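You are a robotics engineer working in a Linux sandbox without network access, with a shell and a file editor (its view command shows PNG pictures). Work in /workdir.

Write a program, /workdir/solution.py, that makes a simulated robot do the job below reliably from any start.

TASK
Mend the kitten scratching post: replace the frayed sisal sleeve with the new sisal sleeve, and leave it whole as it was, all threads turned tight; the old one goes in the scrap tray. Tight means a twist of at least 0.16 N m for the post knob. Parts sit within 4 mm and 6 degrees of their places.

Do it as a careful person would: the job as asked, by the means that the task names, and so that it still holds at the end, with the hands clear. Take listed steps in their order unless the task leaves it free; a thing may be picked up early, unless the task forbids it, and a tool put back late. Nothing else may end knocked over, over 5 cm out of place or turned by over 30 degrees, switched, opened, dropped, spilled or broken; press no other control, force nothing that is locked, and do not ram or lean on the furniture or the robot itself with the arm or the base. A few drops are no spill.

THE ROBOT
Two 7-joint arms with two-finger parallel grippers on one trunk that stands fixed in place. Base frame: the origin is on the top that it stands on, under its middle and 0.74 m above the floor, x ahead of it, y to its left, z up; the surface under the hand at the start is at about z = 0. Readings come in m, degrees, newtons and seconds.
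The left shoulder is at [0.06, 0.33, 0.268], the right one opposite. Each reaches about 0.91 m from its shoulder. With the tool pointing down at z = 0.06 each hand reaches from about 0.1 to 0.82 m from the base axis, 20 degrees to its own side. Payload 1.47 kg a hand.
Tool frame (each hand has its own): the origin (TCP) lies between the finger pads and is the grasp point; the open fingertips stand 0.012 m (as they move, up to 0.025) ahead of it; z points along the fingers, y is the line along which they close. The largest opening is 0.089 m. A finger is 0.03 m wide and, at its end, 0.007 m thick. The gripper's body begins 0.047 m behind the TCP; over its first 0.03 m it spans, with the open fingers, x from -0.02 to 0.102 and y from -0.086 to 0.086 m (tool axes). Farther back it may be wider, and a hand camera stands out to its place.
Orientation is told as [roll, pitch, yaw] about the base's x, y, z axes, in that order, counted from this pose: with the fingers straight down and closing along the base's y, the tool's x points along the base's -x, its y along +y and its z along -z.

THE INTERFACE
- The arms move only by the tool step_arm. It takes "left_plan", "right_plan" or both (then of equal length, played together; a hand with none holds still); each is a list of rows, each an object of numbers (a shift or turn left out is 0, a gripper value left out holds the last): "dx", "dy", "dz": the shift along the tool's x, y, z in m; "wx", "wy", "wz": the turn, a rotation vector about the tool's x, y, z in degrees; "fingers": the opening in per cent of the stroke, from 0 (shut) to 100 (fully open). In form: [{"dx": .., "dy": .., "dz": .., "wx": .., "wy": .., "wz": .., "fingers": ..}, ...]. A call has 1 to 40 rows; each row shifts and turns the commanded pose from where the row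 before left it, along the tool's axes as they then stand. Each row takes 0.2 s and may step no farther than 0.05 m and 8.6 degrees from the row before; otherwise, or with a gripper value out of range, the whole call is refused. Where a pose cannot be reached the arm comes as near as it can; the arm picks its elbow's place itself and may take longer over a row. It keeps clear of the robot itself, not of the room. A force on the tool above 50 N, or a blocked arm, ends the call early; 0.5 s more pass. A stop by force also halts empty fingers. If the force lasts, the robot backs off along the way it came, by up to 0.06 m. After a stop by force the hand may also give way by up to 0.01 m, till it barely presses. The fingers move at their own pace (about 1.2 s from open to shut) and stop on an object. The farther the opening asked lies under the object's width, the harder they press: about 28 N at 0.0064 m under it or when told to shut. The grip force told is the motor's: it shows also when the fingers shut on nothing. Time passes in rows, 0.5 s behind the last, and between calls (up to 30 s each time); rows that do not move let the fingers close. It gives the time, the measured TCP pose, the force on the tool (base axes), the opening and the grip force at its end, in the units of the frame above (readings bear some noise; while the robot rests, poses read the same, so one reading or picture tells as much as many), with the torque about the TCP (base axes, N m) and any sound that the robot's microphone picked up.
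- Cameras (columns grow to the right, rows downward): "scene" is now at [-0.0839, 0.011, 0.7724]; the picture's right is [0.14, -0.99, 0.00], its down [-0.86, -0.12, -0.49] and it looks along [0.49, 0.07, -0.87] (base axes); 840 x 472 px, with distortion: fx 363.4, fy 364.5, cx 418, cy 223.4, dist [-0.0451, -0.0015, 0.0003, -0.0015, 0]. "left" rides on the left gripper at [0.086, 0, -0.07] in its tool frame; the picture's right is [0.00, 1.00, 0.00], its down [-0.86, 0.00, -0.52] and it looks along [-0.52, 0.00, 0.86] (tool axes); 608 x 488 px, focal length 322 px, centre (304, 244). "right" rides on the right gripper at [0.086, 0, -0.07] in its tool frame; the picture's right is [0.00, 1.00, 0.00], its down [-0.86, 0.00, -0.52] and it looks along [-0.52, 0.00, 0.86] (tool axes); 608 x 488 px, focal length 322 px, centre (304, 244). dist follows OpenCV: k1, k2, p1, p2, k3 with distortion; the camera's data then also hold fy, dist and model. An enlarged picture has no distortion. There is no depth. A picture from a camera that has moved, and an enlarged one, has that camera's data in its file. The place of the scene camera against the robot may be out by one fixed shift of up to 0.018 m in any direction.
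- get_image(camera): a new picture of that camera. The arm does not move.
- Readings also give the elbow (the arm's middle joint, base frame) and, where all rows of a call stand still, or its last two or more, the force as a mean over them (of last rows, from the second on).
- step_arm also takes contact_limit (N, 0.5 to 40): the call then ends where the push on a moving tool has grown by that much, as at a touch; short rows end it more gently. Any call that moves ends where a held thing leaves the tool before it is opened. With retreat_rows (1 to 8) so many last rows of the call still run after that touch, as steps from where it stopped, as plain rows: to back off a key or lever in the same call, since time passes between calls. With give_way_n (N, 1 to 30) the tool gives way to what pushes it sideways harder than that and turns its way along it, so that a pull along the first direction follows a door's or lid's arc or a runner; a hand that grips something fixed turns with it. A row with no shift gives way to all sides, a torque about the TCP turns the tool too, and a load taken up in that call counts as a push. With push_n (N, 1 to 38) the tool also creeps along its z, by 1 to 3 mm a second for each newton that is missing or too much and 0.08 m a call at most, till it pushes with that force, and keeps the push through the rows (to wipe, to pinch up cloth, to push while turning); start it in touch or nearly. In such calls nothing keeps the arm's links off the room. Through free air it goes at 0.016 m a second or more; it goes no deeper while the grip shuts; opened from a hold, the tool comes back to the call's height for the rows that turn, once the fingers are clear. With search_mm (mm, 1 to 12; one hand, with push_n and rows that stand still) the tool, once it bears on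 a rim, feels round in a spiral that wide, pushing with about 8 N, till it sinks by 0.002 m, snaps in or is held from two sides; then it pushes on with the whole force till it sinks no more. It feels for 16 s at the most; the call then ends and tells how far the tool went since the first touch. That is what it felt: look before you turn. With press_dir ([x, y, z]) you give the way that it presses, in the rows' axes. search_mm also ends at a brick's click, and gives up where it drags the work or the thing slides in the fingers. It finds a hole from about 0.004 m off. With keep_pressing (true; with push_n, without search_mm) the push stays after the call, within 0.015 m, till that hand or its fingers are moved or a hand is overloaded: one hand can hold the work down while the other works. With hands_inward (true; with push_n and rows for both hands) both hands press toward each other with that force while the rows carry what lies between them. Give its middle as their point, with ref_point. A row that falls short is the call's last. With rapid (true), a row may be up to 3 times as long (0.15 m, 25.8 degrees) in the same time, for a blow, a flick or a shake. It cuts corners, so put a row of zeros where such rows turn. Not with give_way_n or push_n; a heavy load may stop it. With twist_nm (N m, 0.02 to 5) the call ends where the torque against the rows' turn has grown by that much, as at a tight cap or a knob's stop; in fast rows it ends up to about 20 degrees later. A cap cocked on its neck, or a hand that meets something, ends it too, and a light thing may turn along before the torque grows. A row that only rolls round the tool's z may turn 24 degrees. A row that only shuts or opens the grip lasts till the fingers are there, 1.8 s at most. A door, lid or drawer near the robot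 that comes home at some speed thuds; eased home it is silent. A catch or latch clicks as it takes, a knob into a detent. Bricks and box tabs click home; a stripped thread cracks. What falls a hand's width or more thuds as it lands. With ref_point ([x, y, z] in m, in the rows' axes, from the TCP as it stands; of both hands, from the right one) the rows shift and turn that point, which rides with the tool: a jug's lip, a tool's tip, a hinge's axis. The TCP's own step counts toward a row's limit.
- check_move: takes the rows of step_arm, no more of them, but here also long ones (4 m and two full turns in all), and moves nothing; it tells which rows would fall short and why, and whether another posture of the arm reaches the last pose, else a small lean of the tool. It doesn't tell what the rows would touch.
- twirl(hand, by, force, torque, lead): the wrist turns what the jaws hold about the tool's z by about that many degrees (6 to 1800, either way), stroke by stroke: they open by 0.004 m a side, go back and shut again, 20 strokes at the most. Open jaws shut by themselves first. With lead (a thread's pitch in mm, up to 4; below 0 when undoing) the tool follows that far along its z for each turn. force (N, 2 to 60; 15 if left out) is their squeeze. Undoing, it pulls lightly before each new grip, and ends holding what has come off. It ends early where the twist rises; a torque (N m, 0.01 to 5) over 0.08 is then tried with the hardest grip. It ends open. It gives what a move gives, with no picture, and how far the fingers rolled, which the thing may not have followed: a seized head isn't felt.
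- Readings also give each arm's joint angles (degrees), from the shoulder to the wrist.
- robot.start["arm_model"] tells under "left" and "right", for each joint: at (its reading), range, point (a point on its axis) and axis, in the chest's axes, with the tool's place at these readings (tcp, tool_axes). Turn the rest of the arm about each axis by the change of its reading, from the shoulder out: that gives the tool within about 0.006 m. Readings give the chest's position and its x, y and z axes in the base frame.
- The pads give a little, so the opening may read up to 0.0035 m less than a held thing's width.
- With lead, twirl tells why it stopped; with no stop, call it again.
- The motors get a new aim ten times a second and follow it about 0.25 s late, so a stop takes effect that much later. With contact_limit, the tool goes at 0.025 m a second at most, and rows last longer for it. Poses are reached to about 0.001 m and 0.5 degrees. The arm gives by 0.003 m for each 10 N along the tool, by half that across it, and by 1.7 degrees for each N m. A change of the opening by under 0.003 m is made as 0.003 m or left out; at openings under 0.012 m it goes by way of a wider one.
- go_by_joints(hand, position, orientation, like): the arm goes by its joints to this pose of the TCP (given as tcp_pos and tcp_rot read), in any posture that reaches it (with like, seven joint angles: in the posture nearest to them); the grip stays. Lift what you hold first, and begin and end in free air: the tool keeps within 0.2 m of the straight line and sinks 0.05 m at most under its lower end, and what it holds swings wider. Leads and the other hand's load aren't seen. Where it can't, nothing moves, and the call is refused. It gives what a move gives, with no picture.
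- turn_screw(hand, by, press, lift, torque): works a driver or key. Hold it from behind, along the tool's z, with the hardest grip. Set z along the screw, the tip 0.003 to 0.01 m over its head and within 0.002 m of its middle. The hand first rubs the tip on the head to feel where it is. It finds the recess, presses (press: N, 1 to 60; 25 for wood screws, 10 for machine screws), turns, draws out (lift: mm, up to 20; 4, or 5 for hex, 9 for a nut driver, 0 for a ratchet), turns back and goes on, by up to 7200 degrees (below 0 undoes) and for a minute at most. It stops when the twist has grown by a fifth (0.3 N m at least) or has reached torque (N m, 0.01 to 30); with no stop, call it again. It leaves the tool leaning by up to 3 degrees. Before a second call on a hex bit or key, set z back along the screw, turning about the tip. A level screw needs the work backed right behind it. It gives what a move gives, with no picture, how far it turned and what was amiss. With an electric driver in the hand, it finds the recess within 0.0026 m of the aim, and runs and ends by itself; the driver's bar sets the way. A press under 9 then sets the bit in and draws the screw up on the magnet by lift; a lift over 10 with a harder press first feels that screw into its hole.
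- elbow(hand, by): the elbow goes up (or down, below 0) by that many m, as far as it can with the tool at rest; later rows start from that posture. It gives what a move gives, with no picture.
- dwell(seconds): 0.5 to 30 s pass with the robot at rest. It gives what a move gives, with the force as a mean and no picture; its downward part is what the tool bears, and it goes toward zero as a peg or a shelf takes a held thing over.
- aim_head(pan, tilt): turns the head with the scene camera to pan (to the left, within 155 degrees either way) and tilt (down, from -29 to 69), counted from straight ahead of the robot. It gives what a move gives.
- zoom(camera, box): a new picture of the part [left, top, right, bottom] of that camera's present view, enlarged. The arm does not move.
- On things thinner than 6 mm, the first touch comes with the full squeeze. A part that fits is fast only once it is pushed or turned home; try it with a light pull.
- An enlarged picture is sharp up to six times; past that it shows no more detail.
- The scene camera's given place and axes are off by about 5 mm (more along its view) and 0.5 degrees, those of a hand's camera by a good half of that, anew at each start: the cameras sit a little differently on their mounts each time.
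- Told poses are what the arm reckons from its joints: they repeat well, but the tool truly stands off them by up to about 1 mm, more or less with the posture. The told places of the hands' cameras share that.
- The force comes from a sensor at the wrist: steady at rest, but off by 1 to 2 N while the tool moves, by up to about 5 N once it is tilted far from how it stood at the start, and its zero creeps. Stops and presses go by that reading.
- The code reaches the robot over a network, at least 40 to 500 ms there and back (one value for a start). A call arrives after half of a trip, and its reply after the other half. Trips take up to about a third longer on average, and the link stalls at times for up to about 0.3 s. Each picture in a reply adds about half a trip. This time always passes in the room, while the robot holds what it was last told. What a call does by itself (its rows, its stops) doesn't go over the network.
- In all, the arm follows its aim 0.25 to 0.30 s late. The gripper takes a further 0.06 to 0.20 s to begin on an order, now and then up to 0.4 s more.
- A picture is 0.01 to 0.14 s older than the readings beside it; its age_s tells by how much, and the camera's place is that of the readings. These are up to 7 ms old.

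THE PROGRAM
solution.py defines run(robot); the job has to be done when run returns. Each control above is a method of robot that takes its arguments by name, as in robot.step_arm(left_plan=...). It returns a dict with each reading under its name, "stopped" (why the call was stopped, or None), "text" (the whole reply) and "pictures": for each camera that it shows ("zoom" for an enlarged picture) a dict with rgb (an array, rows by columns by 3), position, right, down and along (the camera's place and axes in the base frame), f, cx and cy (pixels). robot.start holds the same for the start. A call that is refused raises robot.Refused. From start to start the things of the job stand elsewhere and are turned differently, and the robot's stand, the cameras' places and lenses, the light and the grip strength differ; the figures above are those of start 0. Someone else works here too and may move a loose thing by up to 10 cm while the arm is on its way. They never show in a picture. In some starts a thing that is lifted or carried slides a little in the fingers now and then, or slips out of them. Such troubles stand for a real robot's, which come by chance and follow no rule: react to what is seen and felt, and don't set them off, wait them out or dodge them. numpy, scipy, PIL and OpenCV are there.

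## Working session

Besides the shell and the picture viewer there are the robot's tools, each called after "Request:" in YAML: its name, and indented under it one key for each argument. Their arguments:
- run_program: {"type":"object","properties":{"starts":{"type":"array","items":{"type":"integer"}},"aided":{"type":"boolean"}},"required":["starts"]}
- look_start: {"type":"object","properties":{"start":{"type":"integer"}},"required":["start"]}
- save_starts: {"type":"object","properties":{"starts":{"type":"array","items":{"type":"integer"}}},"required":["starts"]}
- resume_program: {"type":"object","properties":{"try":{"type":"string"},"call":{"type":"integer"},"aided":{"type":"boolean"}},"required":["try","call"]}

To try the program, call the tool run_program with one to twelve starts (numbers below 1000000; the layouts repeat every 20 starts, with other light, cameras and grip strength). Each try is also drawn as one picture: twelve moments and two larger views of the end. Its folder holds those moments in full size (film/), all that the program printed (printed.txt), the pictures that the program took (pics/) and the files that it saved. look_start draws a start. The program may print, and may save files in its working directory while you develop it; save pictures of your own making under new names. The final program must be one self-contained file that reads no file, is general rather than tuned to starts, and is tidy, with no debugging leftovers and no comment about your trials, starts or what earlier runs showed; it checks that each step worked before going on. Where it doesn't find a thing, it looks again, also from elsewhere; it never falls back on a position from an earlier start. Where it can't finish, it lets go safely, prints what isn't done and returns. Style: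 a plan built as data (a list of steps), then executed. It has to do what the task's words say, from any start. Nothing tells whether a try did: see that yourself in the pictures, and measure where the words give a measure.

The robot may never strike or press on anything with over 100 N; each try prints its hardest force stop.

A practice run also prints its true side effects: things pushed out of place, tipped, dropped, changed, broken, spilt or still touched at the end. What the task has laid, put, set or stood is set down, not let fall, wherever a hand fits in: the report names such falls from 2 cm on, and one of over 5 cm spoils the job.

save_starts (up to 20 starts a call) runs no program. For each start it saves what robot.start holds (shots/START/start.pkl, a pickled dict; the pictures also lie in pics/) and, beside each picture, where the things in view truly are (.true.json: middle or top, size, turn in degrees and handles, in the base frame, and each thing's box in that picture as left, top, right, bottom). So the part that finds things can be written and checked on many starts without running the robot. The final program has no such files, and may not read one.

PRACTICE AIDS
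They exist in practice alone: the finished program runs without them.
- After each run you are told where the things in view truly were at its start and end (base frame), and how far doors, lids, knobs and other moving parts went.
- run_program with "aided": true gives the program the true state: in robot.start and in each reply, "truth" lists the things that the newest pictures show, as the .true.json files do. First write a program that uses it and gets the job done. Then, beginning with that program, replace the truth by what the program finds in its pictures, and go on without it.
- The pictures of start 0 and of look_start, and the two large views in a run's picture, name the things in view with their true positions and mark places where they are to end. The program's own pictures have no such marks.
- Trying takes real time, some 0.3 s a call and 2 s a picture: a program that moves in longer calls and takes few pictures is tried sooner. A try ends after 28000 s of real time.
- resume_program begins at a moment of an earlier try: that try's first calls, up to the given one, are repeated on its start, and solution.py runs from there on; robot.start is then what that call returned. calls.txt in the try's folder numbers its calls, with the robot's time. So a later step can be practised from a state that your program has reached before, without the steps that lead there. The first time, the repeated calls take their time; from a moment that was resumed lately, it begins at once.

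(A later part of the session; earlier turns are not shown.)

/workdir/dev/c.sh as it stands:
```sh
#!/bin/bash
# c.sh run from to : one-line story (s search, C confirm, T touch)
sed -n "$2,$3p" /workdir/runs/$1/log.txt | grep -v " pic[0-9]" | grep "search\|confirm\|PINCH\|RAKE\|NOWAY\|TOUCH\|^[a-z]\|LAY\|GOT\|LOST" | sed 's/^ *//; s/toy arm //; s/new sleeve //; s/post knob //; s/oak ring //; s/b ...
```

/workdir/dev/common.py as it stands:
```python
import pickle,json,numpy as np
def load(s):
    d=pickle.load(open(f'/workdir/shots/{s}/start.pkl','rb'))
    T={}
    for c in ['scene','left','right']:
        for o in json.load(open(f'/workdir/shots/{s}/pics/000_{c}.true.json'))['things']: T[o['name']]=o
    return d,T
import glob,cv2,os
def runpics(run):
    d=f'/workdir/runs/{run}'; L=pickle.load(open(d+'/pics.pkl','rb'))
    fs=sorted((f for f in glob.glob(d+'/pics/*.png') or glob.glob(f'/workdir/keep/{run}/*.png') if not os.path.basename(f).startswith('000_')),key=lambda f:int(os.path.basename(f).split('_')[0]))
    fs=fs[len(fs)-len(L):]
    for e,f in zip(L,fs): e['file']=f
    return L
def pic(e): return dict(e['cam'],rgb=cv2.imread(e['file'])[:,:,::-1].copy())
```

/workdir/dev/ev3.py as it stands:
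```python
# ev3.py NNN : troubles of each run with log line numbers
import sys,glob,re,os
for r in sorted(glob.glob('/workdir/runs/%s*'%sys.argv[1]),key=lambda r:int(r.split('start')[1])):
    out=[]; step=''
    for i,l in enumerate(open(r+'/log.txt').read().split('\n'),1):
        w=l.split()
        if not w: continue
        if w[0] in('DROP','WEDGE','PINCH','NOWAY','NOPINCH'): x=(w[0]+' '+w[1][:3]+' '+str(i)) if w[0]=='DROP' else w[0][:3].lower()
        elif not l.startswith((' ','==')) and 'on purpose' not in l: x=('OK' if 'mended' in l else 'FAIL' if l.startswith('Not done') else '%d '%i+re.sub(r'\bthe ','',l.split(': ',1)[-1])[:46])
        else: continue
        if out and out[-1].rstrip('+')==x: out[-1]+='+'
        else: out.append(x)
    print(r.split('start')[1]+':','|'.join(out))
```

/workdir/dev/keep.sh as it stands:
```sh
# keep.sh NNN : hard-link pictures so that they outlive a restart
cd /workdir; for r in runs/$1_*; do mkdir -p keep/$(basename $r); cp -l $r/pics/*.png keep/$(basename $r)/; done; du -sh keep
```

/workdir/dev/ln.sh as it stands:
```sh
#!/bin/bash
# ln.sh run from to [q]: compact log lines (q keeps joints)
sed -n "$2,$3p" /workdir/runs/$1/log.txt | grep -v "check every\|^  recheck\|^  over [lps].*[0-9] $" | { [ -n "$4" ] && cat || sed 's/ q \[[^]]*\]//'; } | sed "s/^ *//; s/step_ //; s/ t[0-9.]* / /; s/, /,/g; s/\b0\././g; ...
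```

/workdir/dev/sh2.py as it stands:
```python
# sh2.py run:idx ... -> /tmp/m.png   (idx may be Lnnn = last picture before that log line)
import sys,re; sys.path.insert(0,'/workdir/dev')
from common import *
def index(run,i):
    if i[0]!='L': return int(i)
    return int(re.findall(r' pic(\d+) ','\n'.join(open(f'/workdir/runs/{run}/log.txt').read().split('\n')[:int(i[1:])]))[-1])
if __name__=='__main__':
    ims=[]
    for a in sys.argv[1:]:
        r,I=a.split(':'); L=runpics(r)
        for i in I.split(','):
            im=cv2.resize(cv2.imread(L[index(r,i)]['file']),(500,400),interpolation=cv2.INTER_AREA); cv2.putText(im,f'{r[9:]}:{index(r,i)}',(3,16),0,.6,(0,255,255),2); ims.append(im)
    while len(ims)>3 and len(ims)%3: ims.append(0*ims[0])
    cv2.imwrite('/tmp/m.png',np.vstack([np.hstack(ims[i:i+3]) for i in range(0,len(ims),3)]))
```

Request:
run_program:
  starts: [0,1,2,5,6,8,9,10,13,14,15,17]
  aided: true

```text
start 0: the program ran to its end; ended at 2576 s after 599 calls; force stops 0; side effects: none; picture: runs/030_start0/film.png
truly, at the start (base frame, m): new sisal sleeve middle [0.214, 0.248, 0.085], turned -9.0 degrees; oak ring middle [0.29, 0.07, 0.19], turned -90.0 degrees; grooming brush ring middle [0.29, 0.07, 0.213], turned -90.0 degrees; toy arm middle [0.29, 0.07, 0.248], turned -90.0 degrees; post knob middle [0.29, 0.07, 0.257], turned -90.0 degrees; frayed sisal sleeve middle [0.29, 0.07, 0.107], turned -90.0 degrees; scrap tray inside top [0.29, -0.128, 0.014], turned -90.0 degrees; kitten post foot middle [0.29, 0.07, 0.133], turned -90.0 degrees
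truly, at the end (base frame, m): new sisal sleeve middle [0.29, 0.07, 0.107], turned 25.0 degrees; oak ring middle [0.291, 0.069, 0.19], turned -11.0 degrees; grooming brush ring middle [0.29, 0.069, 0.213], turned -42.0 degrees; toy arm middle [0.423, -0.286, 0.02], turned 180.0 degrees; post knob middle [0.326, 0.123, 0.046], turned 95.0 degrees; frayed sisal sleeve middle [0.287, -0.173, 0.04], turned 88.0 degrees; scrap tray inside top [0.292, -0.134, 0.014], turned -92.0 degrees
toy arm back: the toy arm is nowhere to be seen
Not done: put the toy arm back; screw the post knob on tight; take the hands clear real 5064 s

start 1: the program ran to its end; ended at 1733 s after 492 calls; force stops 0; side effects: none; picture: runs/030_start1/film.png
truly, at the start (base frame, m): new sisal sleeve middle [0.248, 0.255, 0.085], turned 156.0 degrees; oak ring middle [0.29, 0.07, 0.19], turned -90.0 degrees; grooming brush ring middle [0.29, 0.07, 0.213], turned -90.0 degrees; toy arm middle [0.29, 0.07, 0.248], turned -90.0 degrees; post knob middle [0.29, 0.07, 0.257], turned -90.0 degrees; frayed sisal sleeve middle [0.29, 0.07, 0.107], turned -90.0 degrees; scrap tray inside top [0.29, -0.128, 0.014], turned -90.0 degrees; scratching post leaflet middle [0.591, 0.112, 0.133], turned -97.0 degrees; scrap tray middle [0.29, -0.128, 0.026], turned -90.0 degrees
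truly, at the end (base frame, m): new sisal sleeve middle [0.29, 0.07, 0.107], turned 53.0 degrees; oak ring middle [0.29, 0.069, 0.19], turned 172.0 degrees; grooming brush ring middle [0.29, 0.07, 0.213], turned 94.0 degrees; toy arm middle [0.29, 0.069, 0.248], turned -90.0 degrees; post knob middle [0.29, 0.07, 0.257], turned 123.0 degrees; frayed sisal sleeve middle [0.289, -0.128, 0.04], turned -81.0 degrees; scrap tray inside top [0.29, -0.128, 0.014], turned -90.0 degrees
ped on purpose
put the brush ring back: dropped on purpose
put the toy arm back: dropped on purpose
The scratching post is mended. real 3088 s

start 2: the program ran to its end; ended at 1449 s after 469 calls; force stops 0; side effects: claw sleeve worn was dropped, not set down; picture: runs/030_start2/film.png
truly, at the start (base frame, m): new sisal sleeve middle [0.266, 0.215, 0.085], turned 178.0 degrees; oak ring middle [0.29, 0.02, 0.19], turned -90.0 degrees; grooming brush ring middle [0.29, 0.02, 0.213], turned -90.0 degrees; toy arm middle [0.29, 0.02, 0.248], turned -90.0 degrees; post knob middle [0.29, 0.02, 0.257], turned -90.0 degrees; frayed sisal sleeve middle [0.29, 0.02, 0.107], turned -90.0 degrees; scrap tray inside top [0.29, -0.178, 0.014], turned -90.0 degrees; scrap tray middle [0.29, -0.178, 0.026], turned -90.0 degrees; scratching post leaflet middle [0.56, -0.032, 0.133], turned -89.0 degrees; kitten post foot middle [0.29, 0.02, 0.133], turned -90.0 degrees
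truly, at the end (base frame, m): new sisal sleeve middle [0.291, 0.02, 0.107], turned -154.0 degrees; oak ring middle [0.291, 0.02, 0.19], turned 72.0 degrees; grooming brush ring middle [0.291, 0.02, 0.213], turned -43.0 degrees; toy arm middle [0.29, 0.02, 0.248], turned -93.0 degrees; post knob middle [0.29, 0.02, 0.257], turned 75.0 degrees; frayed sisal sleeve middle [0.291, -0.177, 0.04], turned -99.0 degrees; scrap tray inside top [0.289, -0.178, 0.014], turned -90.0 degrees
n purpose
put the toy arm back: dropped on purpose
screw the post knob on tight: dropped on purpose
The scratching post is mended. real 2489 s

start 5: the program ran to its end; ended at 1330 s after 442 calls; force stops 0; side effects: none; picture: runs/030_start5/film.png
truly, at the start (base frame, m): new sisal sleeve middle [0.23, 0.224, 0.085], turned -173.0 degrees; oak ring middle [0.29, 0.07, 0.19], turned -90.0 degrees; grooming brush ring middle [0.29, 0.07, 0.213], turned -90.0 degrees; toy arm middle [0.29, 0.07, 0.248], turned -90.0 degrees; post knob middle [0.29, 0.07, 0.257], turned -90.0 degrees; frayed sisal sleeve middle [0.29, 0.07, 0.107], turned -90.0 degrees; scrap tray inside top [0.29, -0.128, 0.014], turned -90.0 degrees
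truly, at the end (base frame, m): new sisal sleeve middle [0.29, 0.071, 0.107], turned -138.0 degrees; oak ring middle [0.29, 0.069, 0.19], turned 164.0 degrees; grooming brush ring middle [0.568, 0.609, 0.015], turned -55.0 degrees; toy arm middle [0.492, -0.245, 0.02], turned -112.0 degrees; post knob middle [0.425, 0.0, 0.014], turned 149.0 degrees; frayed sisal sleeve middle [0.292, -0.128, 0.04], turned 90.0 degrees; scrap tray inside top [0.29, -0.128, 0.014], turned -90.0 degrees
 is nowhere to be seen
Not done: put the brush ring back; put the toy arm back; screw the post knob on tight; take the hands clear real 2541 s

start 6: the program ran to its end; ended at 1431 s after 439 calls; force stops 0; side effects: none; picture: runs/030_start6/film.png
truly, at the start (base frame, m): new sisal sleeve middle [0.203, 0.217, 0.085], turned -12.0 degrees; oak ring middle [0.29, 0.07, 0.19], turned -90.0 degrees; grooming brush ring middle [0.29, 0.07, 0.213], turned -90.0 degrees; toy arm middle [0.29, 0.07, 0.248], turned -90.0 degrees; post knob middle [0.29, 0.07, 0.257], turned -90.0 degrees; frayed sisal sleeve middle [0.29, 0.07, 0.107], turned -90.0 degrees; scrap tray inside top [0.29, -0.128, 0.014], turned -90.0 degrees; scrap tray middle [0.29, -0.128, 0.026], turned -90.0 degrees; kitten post foot middle [0.29, 0.07, 0.133], turned -90.0 degrees
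truly, at the end (base frame, m): new sisal sleeve middle [0.29, 0.069, 0.107], turned -56.0 degrees; oak ring middle [0.29, 0.069, 0.19], turned -127.0 degrees; grooming brush ring middle [0.29, 0.07, 0.213], turned -43.0 degrees; toy arm middle [0.289, 0.07, 0.248], turned -90.0 degrees; post knob middle [0.29, 0.07, 0.257], turned 64.0 degrees; frayed sisal sleeve middle [0.281, -0.125, 0.04], turned -86.0 degrees; scrap tray inside top [0.29, -0.128, 0.014], turned -90.0 degrees
e
screw the post knob on tight: dropped on purpose
screw the post knob on tight: dropped on purpose
The scratching post is mended. real 2417 s

start 8: the program ran to its end; ended at 971 s after 330 calls; force stops 0; side effects: none; picture: runs/030_start8/film.png
truly, at the start (base frame, m): new sisal sleeve middle [0.244, 0.221, 0.085], turned -45.0 degrees; oak ring middle [0.29, 0.07, 0.19], turned -90.0 degrees; grooming brush ring middle [0.29, 0.07, 0.213], turned -90.0 degrees; toy arm middle [0.29, 0.07, 0.248], turned -90.0 degrees; post knob middle [0.29, 0.07, 0.257], turned -90.0 degrees; frayed sisal sleeve middle [0.29, 0.07, 0.107], turned -90.0 degrees; scrap tray inside top [0.29, -0.128, 0.014], turned -90.0 degrees; kitten post foot middle [0.29, 0.07, 0.133], turned -90.0 degrees; scrap tray middle [0.29, -0.128, 0.026], turned -90.0 degrees; mending board middle [0.29, 0.07, 0.005], turned -90.0 degrees; scratching post leaflet middle [0.545, 0.155, 0.133], turned -100.0 degrees
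truly, at the end (base frame, m): new sisal sleeve middle [0.425, 0.227, 0.075], turned 34.0 degrees; oak ring middle [0.291, -0.255, 0.008], turned -108.0 degrees; grooming brush ring middle [0.289, 0.03, 0.057], turned 101.0 degrees; toy arm middle [0.438, -0.255, 0.02], turned 90.0 degrees; post knob middle [0.575, -0.27, 0.018], turned 159.0 degrees; frayed sisal sleeve middle [0.29, -0.128, 0.04], turned -90.0 degrees; scrap tray inside top [0.29, -0.128, 0.014], turned -90.0 degrees
leeve on; put the oak ring back; put the brush ring back; put the toy arm back; screw the post knob on tight; take the hands clear real 1704 s

start 9: the program ran to its end; ended at 1336 s after 478 calls; force stops 0; side effects: none; picture: runs/030_start9/film.png
truly, at the start (base frame, m): new sisal sleeve middle [0.634, -0.017, 0.085], turned -119.0 degrees; oak ring middle [0.47, 0.01, 0.19], turned 180.0 degrees; grooming brush ring middle [0.47, 0.01, 0.213], turned -180.0 degrees; toy arm middle [0.47, 0.01, 0.248], turned -180.0 degrees; post knob middle [0.47, 0.01, 0.257], turned -180.0 degrees; frayed sisal sleeve middle [0.47, 0.01, 0.107], turned -180.0 degrees; scrap tray inside top [0.272, 0.01, 0.014], turned 180.0 degrees; scratching post leaflet middle [0.39, -0.331, 0.133], turned -179.0 degrees
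truly, at the end (base frame, m): new sisal sleeve middle [0.471, 0.01, 0.107], turned -120.0 degrees; oak ring middle [0.471, 0.01, 0.19], turned -122.0 degrees; grooming brush ring middle [0.47, 0.009, 0.213], turned 143.0 degrees; toy arm middle [0.471, 0.01, 0.248], turned 180.0 degrees; post knob middle [0.47, 0.01, 0.257], turned 24.0 degrees; frayed sisal sleeve middle [0.272, 0.009, 0.04], turned -171.0 degrees; scrap tray inside top [0.272, 0.01, 0.014], turned 180.0 degrees
tight: dropped on purpose
screw the post knob on tight: the post knob did not stay where it was put
The scratching post is mended. real 2430 s

start 10: the program ran to its end; ended at 1284 s after 420 calls; force stops 0; side effects: none; picture: runs/030_start10/film.png
truly, at the start (base frame, m): new sisal sleeve middle [0.311, 0.247, 0.085], turned -64.0 degrees; oak ring middle [0.29, 0.07, 0.19], turned -90.0 degrees; grooming brush ring middle [0.29, 0.07, 0.213], turned -90.0 degrees; toy arm middle [0.29, 0.07, 0.248], turned -90.0 degrees; post knob middle [0.29, 0.07, 0.257], turned -90.0 degrees; frayed sisal sleeve middle [0.29, 0.07, 0.107], turned -90.0 degrees; scrap tray inside top [0.29, -0.128, 0.014], turned -90.0 degrees; kitten post foot middle [0.29, 0.07, 0.133], turned -90.0 degrees
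truly, at the end (base frame, m): new sisal sleeve middle [0.291, 0.069, 0.107], turned -24.0 degrees; oak ring middle [0.291, 0.069, 0.19], turned -19.0 degrees; grooming brush ring middle [0.291, 0.07, 0.213], turned 129.0 degrees; toy arm middle [0.291, 0.069, 0.248], turned 90.0 degrees; post knob middle [0.29, 0.07, 0.257], turned 109.0 degrees; frayed sisal sleeve middle [0.291, -0.13, 0.04], turned 90.0 degrees; scrap tray inside top [0.29, -0.128, 0.014], turned -90.0 degrees
the frayed sleeve in the scrap tray: dropped on purpose
put the brush ring back: dropped on purpose
The scratching post is mended. real 2298 s

start 13: the program ran to its end; ended at 1445 s after 465 calls; force stops 0; side effects: claw sleeve worn was dropped, not set down; picture: runs/030_start13/film.png
truly, at the start (base frame, m): new sisal sleeve middle [0.22, 0.257, 0.085], turned -110.0 degrees; oak ring middle [0.29, 0.07, 0.19], turned -90.0 degrees; grooming brush ring middle [0.29, 0.07, 0.213], turned -90.0 degrees; toy arm middle [0.29, 0.07, 0.248], turned -90.0 degrees; post knob middle [0.29, 0.07, 0.257], turned -90.0 degrees; frayed sisal sleeve middle [0.29, 0.07, 0.107], turned -90.0 degrees; scrap tray inside top [0.29, -0.128, 0.014], turned -90.0 degrees; kitten post foot middle [0.29, 0.07, 0.133], turned -90.0 degrees
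truly, at the end (base frame, m): new sisal sleeve middle [0.289, 0.069, 0.107], turned -47.0 degrees; oak ring middle [0.29, 0.069, 0.19], turned -112.0 degrees; grooming brush ring middle [0.29, 0.069, 0.213], turned -129.0 degrees; toy arm middle [0.291, 0.07, 0.248], turned -88.0 degrees; post knob middle [0.29, 0.07, 0.257], turned -89.0 degrees; frayed sisal sleeve middle [0.303, -0.103, 0.04], turned -89.0 degrees; scrap tray inside top [0.29, -0.128, 0.014], turned -90.0 degrees
ut the toy arm back: the part has left the fingers
screw the post knob on tight: dropped on purpose
The scratching post is mended. real 2586 s

start 14: the program ran to its end; ended at 1505 s after 512 calls; force stops 0; side effects: none; picture: runs/030_start14/film.png
truly, at the start (base frame, m): new sisal sleeve middle [0.313, 0.162, 0.085], turned -72.0 degrees; oak ring middle [0.29, 0.02, 0.19], turned -90.0 degrees; grooming brush ring middle [0.29, 0.02, 0.213], turned -90.0 degrees; toy arm middle [0.29, 0.02, 0.248], turned -90.0 degrees; post knob middle [0.29, 0.02, 0.257], turned -90.0 degrees; frayed sisal sleeve middle [0.29, 0.02, 0.107], turned -90.0 degrees; scrap tray inside top [0.29, -0.178, 0.014], turned -90.0 degrees; scratching post leaflet middle [0.562, 0.132, 0.133], turned -103.0 degrees; kitten post foot middle [0.29, 0.02, 0.133], turned -90.0 degrees
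truly, at the end (base frame, m): new sisal sleeve middle [0.29, 0.02, 0.107], turned 54.0 degrees; oak ring middle [0.291, 0.02, 0.19], turned -117.0 degrees; grooming brush ring middle [0.291, 0.02, 0.213], turned 84.0 degrees; toy arm middle [0.29, 0.021, 0.248], turned -90.0 degrees; post knob middle [0.29, 0.02, 0.257], turned -115.0 degrees; frayed sisal sleeve middle [0.291, -0.178, 0.04], turned -90.0 degrees; scrap tray inside top [0.29, -0.179, 0.014], turned -90.0 degrees
opped on purpose
put the oak ring back: dropped on purpose
put the toy arm back: dropped on purpose
The scratching post is mended. real 2636 s

start 15: the program ran to its end; ended at 1192 s after 378 calls; force stops 0; side effects: none; picture: runs/030_start15/film.png
truly, at the start (base frame, m): new sisal sleeve middle [0.322, 0.21, 0.085], turned -43.0 degrees; oak ring middle [0.29, 0.02, 0.19], turned -90.0 degrees; grooming brush ring middle [0.29, 0.02, 0.213], turned -90.0 degrees; toy arm middle [0.29, 0.02, 0.248], turned -90.0 degrees; post knob middle [0.29, 0.02, 0.257], turned -90.0 degrees; frayed sisal sleeve middle [0.29, 0.02, 0.107], turned -90.0 degrees; scrap tray inside top [0.29, -0.178, 0.014], turned -90.0 degrees; scratching post leaflet middle [0.601, -0.05, 0.133], turned -95.0 degrees; kitten post foot middle [0.29, 0.02, 0.133], turned -90.0 degrees; scrap tray middle [0.29, -0.178, 0.026], turned -90.0 degrees; mending board middle [0.29, 0.02, 0.005], turned -90.0 degrees
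truly, at the end (base frame, m): new sisal sleeve middle [0.289, 0.02, 0.107], turned -43.0 degrees; oak ring middle [0.29, 0.019, 0.19], turned -54.0 degrees; grooming brush ring middle [0.29, 0.019, 0.213], turned 52.0 degrees; toy arm middle [0.29, 0.019, 0.248], turned -90.0 degrees; post knob middle [0.29, 0.02, 0.257], turned 75.0 degrees; frayed sisal sleeve middle [0.299, -0.178, 0.04], turned -91.0 degrees; scrap tray inside top [0.29, -0.178, 0.014], turned -90.0 degrees
ose
put the new sleeve on: dropped on purpose
put the oak ring back: the oak ring sticks on the rod
The scratching post is mended. real 2095 s

start 17: the program ran to its end; ended at 1443 s after 423 calls; force stops 0; side effects: none; picture: runs/030_start17/film.png
truly, at the start (base frame, m): new sisal sleeve middle [0.276, 0.215, 0.085], turned -43.0 degrees; oak ring middle [0.29, 0.07, 0.19], turned -90.0 degrees; grooming brush ring middle [0.29, 0.07, 0.213], turned -90.0 degrees; toy arm middle [0.29, 0.07, 0.248], turned -90.0 degrees; post knob middle [0.29, 0.07, 0.257], turned -90.0 degrees; frayed sisal sleeve middle [0.29, 0.07, 0.107], turned -90.0 degrees; scrap tray inside top [0.29, -0.128, 0.014], turned -90.0 degrees
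truly, at the end (base frame, m): new sisal sleeve middle [0.29, 0.07, 0.107], turned -4.0 degrees; oak ring middle [0.29, 0.07, 0.19], turned 110.0 degrees; grooming brush ring middle [0.291, 0.07, 0.213], turned 146.0 degrees; toy arm middle [0.29, 0.069, 0.248], turned -90.0 degrees; post knob middle [0.29, 0.07, 0.257], turned 121.0 degrees; frayed sisal sleeve middle [0.285, -0.127, 0.04], turned 82.0 degrees; scrap tray inside top [0.29, -0.131, 0.014], turned -90.0 degrees
e in the scrap tray: dropped on purpose
lay the frayed sleeve in the scrap tray: dropped on purpose
The scratching post is mended. real 2488 s
```

```bash
cd /workdir; bash dev/keep.sh 030; python3 dev/ev3.py 030
```

```text
2.2G	keep
0: DROP pos 90|DROP fra 222|DROP fra 268|DROP toy 496|630 toy arm is nowhere to be seen|pin|754 toy arm did not stay where it was put|885 toy arm is nowhere to be seen|pin|971 toy arm is nowhere to be seen|1037 toy arm is nowhere to be seen|1103 toy arm is nowhere to be seen|FAIL
1: DROP oak 178|DROP new 281|DROP bru 448|DROP toy 542|pin++|OK
2: DROP pos 90|DROP fra 230|DROP oak 369|DROP toy 506|DROP pos 599|OK
5: DROP toy 122|DROP bru 162|DROP bru 350|wed|485 part has left fingers|551 brush ring is nowhere to be seen|615 brush ring is nowhere to be seen|679 brush ring is nowhere to be seen|743 brush ring is nowhere to be seen|807 brush ring is nowhere to be seen|FAIL
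6: DROP fra 226|265 right arm has no clear way|DROP bru 415|DROP pos 551|DROP pos 591|OK
8: DROP pos 91|DROP bru 213|325 left arm has no clear way|363 left arm has no clear way|403 left arm has no clear way|441 left arm has no clear way|478 left arm has no clear way|516 left arm has no clear way|552 left arm has no clear way|FAIL
9: DROP pos 89|226 left arm has no clear way|286 left arm has no clear way|440 fingers do not hold oak ring|DROP pos 631|742 post knob did not stay where it was put|OK
10: DROP fra 215|DROP bru 417|OK
13: DROP oak 182|DROP fra 262|305 part has left fingers|345 left arm has no clear way|DROP toy 575|604 fingers do not hold toy arm|638 part has left fingers|DROP pos 727|OK
14: DROP bru 153|DROP new 311|DROP oak 444|wed|DROP toy 674|pin|OK
15: DROP fra 206|DROP new 259|385 oak ring sticks on rod|OK
17: DROP bru 154|DROP fra 229|DROP fra 275|wed|OK
```

```bash
cd /workdir && bash dev/c.sh 030_start0 496 1040 | cut -c1-2200; grep -n "T toy" runs/030_start0/log.txt | sed -n '/^49[0-9]\|^[5-9][0-9][0-9]:/p' | cut -c1-70 | sed 's/ *T toy arm//' | paste -s -d'|'; python3 dev/sh2.py 030_start0:L508,L513,L518,L752,L975,L985
```

```text
put back: dropped on purpose|s .11 [.376 -.129 .060] 118 104|s .06 [.304 -.106 .037] 121 -178|s .08 [.305 -.106 .037] 121 -178|s .04 [.304 -.161 .037] 121 178|s .04 [.304 -.160 .037] 121 -175|s .08 [.304 -.161 .037] 121 -178|s .06 [.292 -.107 .037] 121 179|s .06 [.304 -.160 .037] 121 178|s .07 [.304 -.161 .037] 121 -178|s .07 [.305 -.160 .037] 121 179|put back: toy arm is nowhere to be seen|s .07 [.305 -.161 .037] 121 177|s .1 [.305 -.107 .037] 121 178|s .11 [.302 -.107 .037] 121 176|s .05 [.295 -.106 .037] 121 179|s .07 [.305 -.162 .037] 121 178|s .02 [.382 -.140 .056] 118 99|s .32 [.346 .005 .048] 164 6|PINCH toy arm|C .32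 [.346 .006 .048] 168 6|T[.349 -.287 .047]|C -.09 [.407 -.284 .057] 168 -161|put back: toy arm did not stay where it was put|s .1 [.316 -.080 .072] 117 -158|s .09 [.312 -.077 .066] 119 -162|s .05 [.314 -.079 .074] 118 -160|s .03 [.315 -.077 .069] 118 -162|s .0 [.307 -.051 .037] 121 178|s .03 [.421 -.254 .023] 121 178|s -.0 [.279 -.056 .037] 121 -179|s -.0 [.279 -.055 .037] 121 -178|s -.02 [.279 -.055 .037] 121 -178|s -.02 [.279 -.054 .037] 121 -178|put back: toy arm is nowhere to be seen|s .37 [.423 -.287 .031] 178 179|PINCH toy arm|C -.07 [.420 -.285 .031] 178 -160|s .03 [.195 -.036 .051] 119 -98|s .04 [.312 -.077 .066] 119 -161|s .03 [.312 -.077 .066] 119 -161|s .0 [.303 -.065 .037] 121 -171|s -.0 [.276 -.053 .037] 121 -179|put back: toy arm is nowhere to be seen|s .04 [.314 -.075 .071] 118 -158|s .04 [.312 -.074 .066] 119 -162|s .03 [.313 -.073 .066] 119 -163|s .0 [.311 -.060 .061] 119 -171|s -.01 [.314 -.138 .077] 117 151|put back: toy arm is nowhere to be seen
492: [0.33, -0.044, 0.324] -12.0 0|494: [0.343, 0.006, 0.036] 7.0 165|741: [0.34, 0.006, 0.075] 7.0 168|744: [0.424, -0.286, 0.076] 180.0 175|746: [0.424, -0.288, 0.025] 180.0 176|748: [0.423, -0.286, 0.02] 180.0 180
```

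View /tmp/m.png

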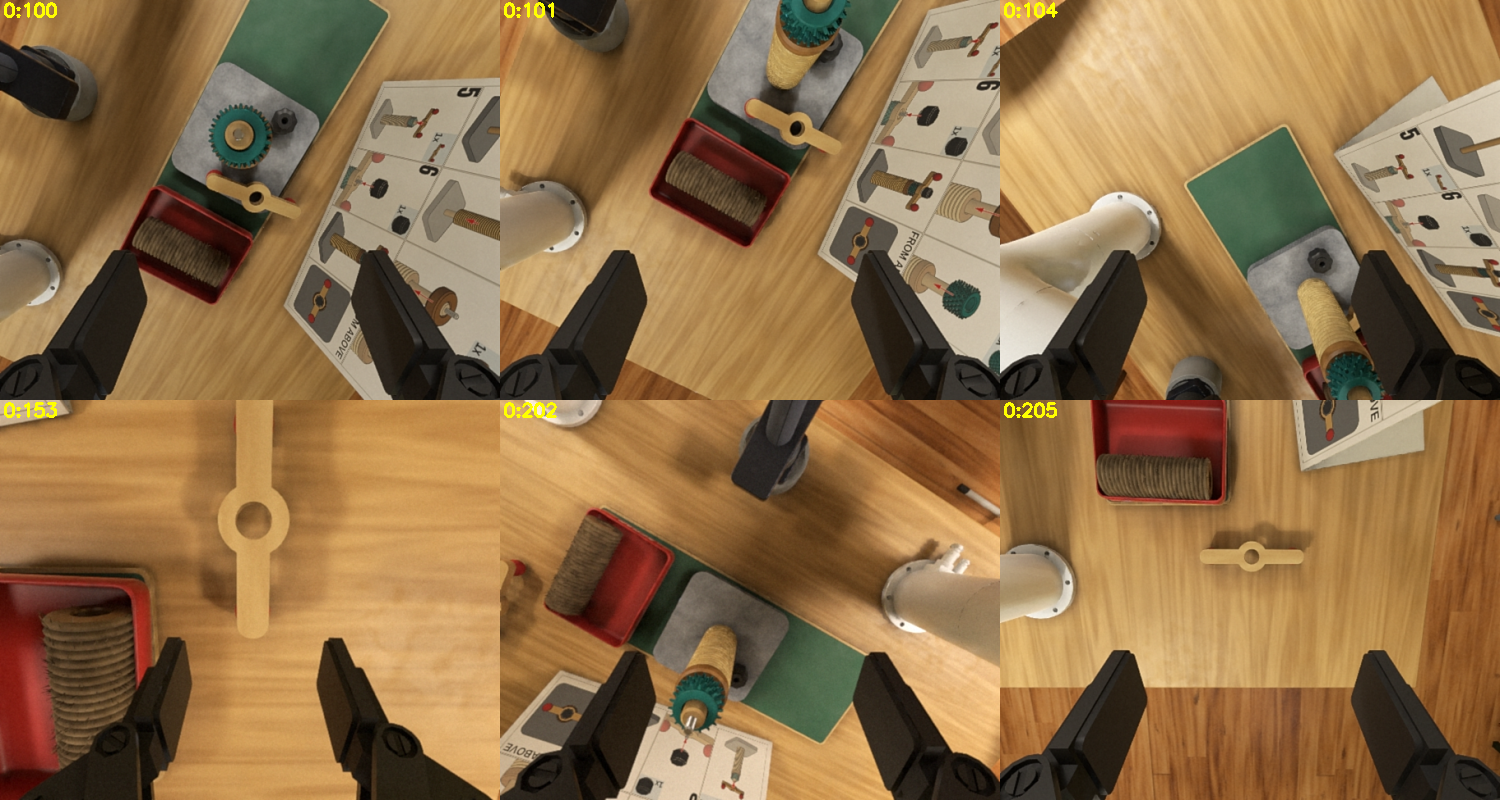

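```bash
cd /workdir && bash dev/c.sh 030_start5 350 486 | cut -c1-900; bash dev/ln.sh 030_start5 455 490; echo; bash dev/ln.sh 030_start9 212 229; echo; bash dev/ln.sh 030_start9 274 287
```

```text
put back: dropped on purpose|s .3 [.470 .029 .025] 90 146|s .29 [.471 .029 .025] 90 144|s .27 [.470 .030 .025] 90 146|s .3 [.470 .030 .025] 90 146|s .28 [.470 .030 .025] 90 146|C .31 [.469 .032 .025] 90 150|T[.467 .028 .050]|C .29 [.470 .030 .025] 90 150|T[.468 .026 .048]|T[.354 .369 .041]|C .33 [.352 .373 .025] 90 90|C .34 [.352 .372 .025] 90 94|put back: part has left fingers
T grooming brush ring [.471,.031,.082] 150.0 90
#277 l [.3528,.3695,.1004] [-.1,20.3,-89.9] F [-.1,.3,.3] w .054 27.7 
T grooming brush ring [.353,.374,.086] 180.0 90
#278 l [.3539,.3694,.0502] [.0,19.7,-89.9] F [.1,.6,.2] w .054 27.8 
T grooming brush ring [.354,.373,.035] -180.0 90
#279 l [.3544,.3694,.041] [.0,19.7,-89.9] F [.3,.3,1.0] w .054 28.0 TOUCH
T grooming brush ring [.355,.374,.026] -180.0 90
#280 l [.3541,.3695,.041] [.0,19.7,-89.8] F [-.2,.5,.5] w .0647 .1 
T grooming brush ring [.353,.373,.026] 180.0 90
#281 l [.3544,.3691,.1167] [.1,19.7,-89.8] F [.0,.7,.5] w .0647 .1 
#282 pic96 l confirm brush ring
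confirm brush ring .33 [.3525 .3735 .0255] 90 90.6
#284 l [.3524,.3799,.1104] [.2,-30.0,-89.6] F [-.8,-.5,-.4] w .0787 .0 
#285 pic97 l confirm brush ring
confirm brush ring .34 [.3529 .3724 .0255] 90 94.4
#286 l [.3515,.3785,.11] [.1,-30.0,-85.5] F [-.4,-.6,-.4] w .0787 .1 
#287 l [.3518,.3785,.0357] [.1,-30.0,-85.6] F [-.5,-.7,-.2] w .0787 .1 
#288 pic98 l put brush ring back
#289 l [.3517,.3787,.0359] [.1,-30.0,-85.6] F [-.3,-.5,.0] w .0557 27.4 
T grooming brush ring [.352,.373,.026] -180.0 90
#290 pic99 l lift brush ring
#291 l [.3517,.3788,.0944] [-.4,-29.9,-85.3] F [-.6,-.6,-.9] w .0557 27.9 
T grooming brush ring [.352,.373,.084] -180.0 90
#292 pic100 l in_hand brush ring
#294 l [.2843,.3826,.2002] [.1,42.6,69.6] F [-1.1,-1.1,-.9] w .042 .0 held thing left tool heard: thud
T grooming brush ring [.496,.627,.028] -151.0 92
put brush ring back: part has left fingers
== let go safely 876.2
#295 l [.2844,.3825,.2003] [.1,42.6,69.6] F [-1.2,-1.0,-.7] w .072 .0 
T grooming brush ring [.568,.609,.015] -55.0 0
#297 l [.3046,.6219,.4802] [.1,.0,-130.0] F [-.4,.2,.5] w .072 .1 

#138 l [.2654,-.0398,.113] [.2,24.9,-99.1] F [.3,.4,-1.5] w .0518 25.4 
T frayed sisal sleeve [.273,.01,.113] 171.0 90
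#139 pic43 {'camera': 'scene','box': [339,169,600,431]} in_hand frayed sleeve
T frayed sisal sleeve [.273,.01,.114] 171.0 90
slid .35 -.5 -1.6 -26.5
#140 pic44 l in_hand frayed sleeve
T frayed sisal sleeve [.273,.01,.114] 171.0 91
#141 pic45 s look_over
#142 pic46 l look_over
lay frayed sleeve in scrap tray: left arm has no clear way
== let go safely 482.5
#143 pic47 {'camera': 'scene','box': [326,166,586,425]} in_hand frayed sleeve
slid .37 1.1 -.6 .1

T frayed sisal sleeve [.481,.156,.157] 170.0 0
#173 l [.2732,-.041,.1146] [.3,25.1,-90.1] F [.3,.5,-1.4] w .0538 28.4 
T frayed sisal sleeve [.273,.009,.112] 180.0 90
#174 pic57 {'camera': 'scene','box': [339,169,601,431]} in_hand frayed sleeve
slid .32 -.6 -2.5 -25.3
#175 pic58 l in_hand frayed sleeve
#176 pic59 s look_over
#177 pic60 l look_over
lay frayed sleeve in scrap tray: left arm has no clear way
== let go safely 566.8
```

```bash
cd /workdir && cat dev/v_hand.py; grep -h "slid" runs/030*/log.txt | awk '{printf "%s:%.0f ",$2,$5}' | sed 's/0\././g'; python3 dev/sh2.py 030_start9:43,44,57
```

```text
exec(open('/workdir/dev/eps.py').read())
for run in allruns(*sys.argv[1:]):
    L,b=bench(run); out=[]
    for i,e in enumerate(L[:310]):
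        if e['tag'].startswith('lift'): f=e
        if e['tag'].startswith('in_hand') and 'sleeve' in e['tag'] and e['args']['camera']!='scene':
            z=L[i-1] if 'box' in L[i-1]['args'] else L[i+1] if i+1<len(L) and L[i+1]['tag']=='look_over' and L[i+1]['n']==e['n']+1 else None
            if not z: continue
            p=NAMES[e['tag'][8:]]; a=[x for x in ARMS if x.side==e['args']['camera']][0]; sync(b,e); b.forget(p)
            def rel(e): LINK.now=e['now']; return a.tool.inverse().points(np.array(e['truth'][TRUE[p]]['centre']))[0]*[1,0,1]
            c0,c1=rel(f),rel(e); ax=-unit(c0); g=Place(c0,np.column_stack([np.cross([0,1,0],ax),[0,1,0],ax]))
            v0=view(f,b.eyes); first=(a.tool@g,v0); zv=view(z,b.eyes); v=view(e,b.eyes); b.eyes.hand=lambda a:v; b.eyes.closer=lambda *a:zv; o=[]
            for off in (0,.025):
                with quiet() as q: g1=b.in_hand(p,g@Place.at((0,0),off),first,a)
                o+=['| err %.0f'%(1000*(norm(g1.centre)-norm(c1))),*q.getvalue().split()[1:5],*q.getvalue().split()[6:8]]
            print(run[9:],i,p.name[:3],'z%.2f slid %.0f'%(a.tool.z,1000*(norm(c1)-norm(c0))),*o)
.48:-2 -.20:-52 .25:-2 .45:-1 .43:1 .44:-2 -.20:-51 .47:-0 .36:2 .33:-2 .13:8 .05:-18 .44:-0 .15:-16 .50:2 .39:2 .37:-2 .43:-1 .34:-6 .55:2 .55:2 .37:1 .44:-4 -.20:-44 .47:0 .36:-7 -.20:-48 -.05:-46 .32:1 -.20:-49 .41:-1 .37:0 .38:2 .35:-2 .06:-16 .47:-5 .36:-3 .42:-0 -.20:-47 -.05:-45 .39:-4 .38:1 .38:0 .49:2 .46:0 .34:-1 .45:1 -.20:-43 .58:1 .59:3 .49:0 .41:2 .36:-1 -.20:-48 .51:0 .57:2 .17:-3 .18:-1 .17:0 .17:1 .20:1 .13:-54 .14:7 .17:6 .17:3 .16:6 .17:6 .17:4 .47:-1 .35:-26 .37:0 .40:-2 .32:-25 .31:-3 -.12:9 .43:-1 .35:1 .29:-0 
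```

View /tmp/m.png

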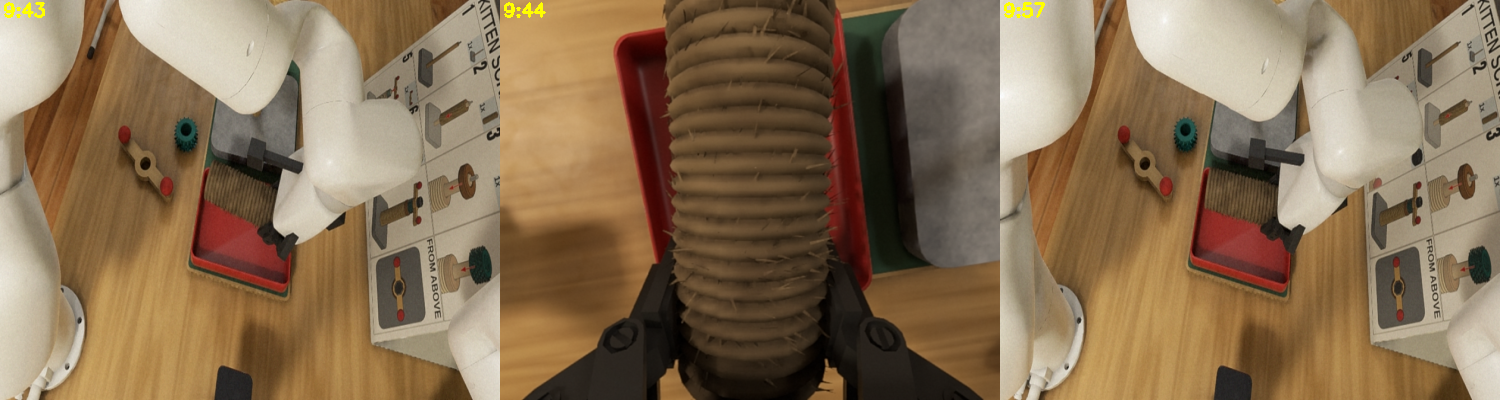

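```bash
cd /workdir && for f in runs/030*/log.txt runs/022*/log.txt; do grep -A3 "camera': '[lr][a-z]*'} in_hand .*sleeve" $f | grep recheck | awk '{printf "%s/%s:%.0f ",$2,$3,$6}' | sed 's/0\././g'; echo " $(echo $f | cut -d/ -f2)"; done
```

```text
.36/.76:1 .77/.82:-0 .77/.92:0 .36/.62:1 .41/.89:-2 .44/.69:2  030_start0
.77/.78:-0 .49/.53:0 .51/.94:-3 .41/.90:2 .82/.96:-0 .79/.85:-0  030_start1
.74/.76:-0 .69/.77:0 .32/.64:-1 .49/.93:-2 .40/.71:2  030_start10
.40/.69:1 .53/.75:-1 .45/.94:-2 .43/.93:-2 .48/.86:-1 .46/.77:3  030_start13
.67/.72:-0 .45/.65:-1 .42/.79:1 .87/.91:-0 .88/.98:0 .54/.69:-1  030_start14
.57/.71:-0 .69/.89:1 .60/.82:-1 .43/.80:-2  030_start15
.30/.73:2 .67/.70:0 .51/.89:5 .44/.69:3  030_start17
.72/.74:-0 .86/.92:0 .84/.93:-0 .40/.92:4 .59/.79:-1  030_start2
.60/.66:-0 .35/.60:-3 .78/.93:-1 .51/.66:1  030_start5
.28/.60:-2 .44/.52:0 .34/.77:-2 .44/.80:-4 .48/.83:-1 .60/.83:-1  030_start6
.62/.72:0 .40/.60:0 .76/.94:-1 .41/.94:-2 .82/.92:-0 .84/.92:-0 .75/.90:-0 .88/.89:0 .68/.92:-1 .74/.92:1 .89/.90:-0 .89/.89:-0 .87/.89:0 .87/.89:0 .72/.84:-0 .72/.83:-0  030_start8
.42/.85:1 .31/.39:2 .31/.40:3 .36/.88:2 .27/.40:2 .26/.39:2 .62/.83:-0 .39/.59:1 .62/.87:-1 .74/.81:0  030_start9
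.63/.69:-0 .41/.54:0 .53/.54:0 .51/.56:0 .79/.86:0 .69/.73:0  022_start100
.61/.73:-0 .50/.61:-0 .90/.94:0 .63/.67:0  022_start101
.72/.77:-0 .66/.70:-0 .92/.94:0  022_start102
.68/.71:-0 .51/.55:-0 .88/.88:-0 .71/.72:-0  022_start103
 022_start104
.30/.47:-4 .59/.71:-0 .54/.58:0 .77/.87:-0 .65/.79:-1  022_start105
.64/.74:-0 .54/.58:-0 .76/.89:-0 .72/.77:0 .43/.50:2 .86/.91:-0 .78/.79:0  022_start106
.64/.74:-0 .56/.65:-0 .83/.91:-0 .68/.71:-0  022_start107
.71/.73:-0 .52/.59:-0 .90/.91:-0 .74/.78:0  022_start108
.65/.71:-0 .50/.62:-1 .91/.92:0 .91/.93:-0 .69/.94:-1 .64/.87:-0  022_start109
.73/.76:0 .59/.60:-0 .84/.88:-0 .75/.81:-0  022_start110
.65/.66:-0 .44/.59:-0 .83/.90:-0 .53/.75:-4  022_start111
```

```bash
cd /workdir && bash dev/ln.sh 030_start6 248 272 | cut -c1-110; echo; bash dev/ln.sh 030_start13 328 352| cut -c1-110; echo; bash dev/ln.sh 030_start15 368 392| cut -c1-110; echo; bash dev/c.sh 030_start9 425 470;  bash dev/c.sh 030_start9 631 790
```

```text
confirm new sleeve .32 [.2034 .2167 .085 ] 0 10.8
#153 r [.2031,.2163,.2351] [-.1,-49.7,-169.1] F [.0,.4,-.2] w .0794 .0 
#154 r [.2036,.2165,.1345] [-.1,-49.7,-169.2] F [-.1,.1,.1] w .0794 .1 
#155 pic49 r put new sleeve on
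#156 r [.2039,.2165,.1347] [-.1,-49.7,-169.2] F [-.2,.7,.3] w .0542 28.0 
#157 pic50 r lift new sleeve
#158 r [.203,.2163,.2055] [-.1,-49.7,-169.1] F [.0,.2,-1.9] w .0542 28.1 
T new sisal sleeve [.202,.216,.156] -12.0 0
#159 pic51 {'camera': 'scene','box': [144,152,425,434]} in_hand new sleeve
T new sisal sleeve [.203,.216,.156] -12.0 0
slid .58 1.0 -.6 1.4
#160 pic52 r in_hand new sleeve
T new sisal sleeve [.202,.216,.156] -12.0 0
put new sleeve on: right arm has no clear way
== let go safely 620.5
#161 pic53 {'camera': 'scene','box': [144,152,425,433]} in_hand new sleeve
T new sisal sleeve [.203,.216,.156] -12.0 0
slid .59 2.9 .1 3.4
#162 pic54 r in_hand new sleeve

confirm new sleeve .51 [.2862 .2802 .036 ] 90 178.4
#195 l [.2871,.3298,.1483] [.0,40.0,88.1] F [-.6,.2,-.3] w .0655 .0 
#196 l [.287,.3301,.0469] [.1,40.1,88.6] F [-1.0,.2,-.3] w .0655 .2 
#197 pic64 l put new sleeve on
#198 l [.287,.3301,.0471] [.1,40.1,88.6] F [-1.0,.3,-.3] w .0548 27.8 
T new sisal sleeve [.286,.281,.036] -1.0 90
#199 pic65 l lift new sleeve
#200 l [.2876,.33,.1147] [.1,39.9,88.5] F [-.8,.1,-2.0] w .0548 28.3 
T new sisal sleeve [.286,.281,.104] -2.0 90
#201 pic66 {'camera': 'scene','box': [232,112,467,347]} in_hand new sleeve
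T new sisal sleeve [.287,.281,.103] -2.0 90
slid .55 -.8 -1.1 2.2
#202 pic67 l in_hand new sleeve
T new sisal sleeve [.286,.281,.103] -1.0 90
put new sleeve on: left arm has no clear way
== let go safely 710.5
#203 pic68 {'camera': 'scene','box': [232,112,467,347]} in_hand new sleeve
T new sisal sleeve [.286,.281,.103] -2.0 90
slid .55 -1.0 -1.0 1.9
#204 pic69 l in_hand new sleeve

#230 l [.2888,.0192,.274] [.0,.1,-144.5] F [-.7,-.5,.4] w .058 27.9 
T oak ring [.289,.019,.253] 14.0 0
#231 l [.2894,.0193,.2664] [-.1,.1,-144.5] F [-.9,.4,1.1] w .058 27.8 TOUCH
T oak ring [.29,.019,.245] 14.0 1
#232 l [.2894,.0193,.2663] [-.1,.1,-144.5] F [-.9,.2,.9] w .058 28.8 TOUCH
#233 l [.2893,.0194,.2704] [.0,.1,-144.5] F [-.6,-.3,.1] w .058 28.2 
T oak ring [.29,.019,.249] 14.0 1
#234 l [.2863,.0167,.27] [.0,.1,-144.0] F [-.6,-.2,.2] w .058 27.6 
T oak ring [.286,.017,.249] 14.0 1
#235 l [.286,.0174,.2638] [-.1,.1,-144.0] F [-.7,.3,.2] w .0576 28.1 TOUCH
T oak ring [.287,.018,.243] 13.0 21
#236 l [.2861,.0173,.2638] [-.1,.2,-143.9] F [-2.3,1.8,6.0] w .0576 27.2 
#237 l [.2861,.0172,.2633] [-.1,.3,-143.8] F [.2,-.3,.5] w .0576 27.4 TOUCH
T oak ring [.287,.017,.245] 12.0 27
#238 l [.2863,.0176,.2587] [-.1,.3,-143.8] F [-.5,-.2,1.2] w .0576 28.2 TOUCH
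T oak ring [.287,.018,.241] 12.0 27
#239 l [.2864,.0176,.2587] [-.1,.3,-143.8] F [-.5,-.4,1.0] w .0576 28.1 TOUCH
put oak ring back: oak ring sticks on rod
== let go safely 747.2
#240 l [.2869,.0176,.3208] [-.1,.3,-143.8] F [-.7,-.5,.2] w .0576 28.0 
T oak ring [.288,.018,.303] 12.0 27
#241 pic74 l in_hand oak ring
T oak ring [.287,.018,.303] 12.0 27

C .55 [.557 .155 .008] 0 -84|put back: fingers do not hold oak ring|s .37 [.602 .149 .008] 0 -4|C .56 [.602 .149 .008] 0 -4
screw on tight: dropped on purpose|s .34 [.478 -.140 .018] 90 89|C .41 [.480 -.140 .018] 90 87|T[.543 -.128 .031]|C .32 [.551 -.128 .018] 90 -179|C .33 [.550 -.129 .019] 100 157|T[.479 -.132 .032]|C .25 [.476 -.130 .018] 90 -30|C .22 [.477 -.130 .018] 90 -29|T[.411 -.133 .029]|C .16 [.402 -.128 .014] 0 148|screw on tight: post knob did not stay where it was put|s .42 [.402 -.128 .014] 0 -.8|C .37 [.402 -.128 .014] 0 -6
```

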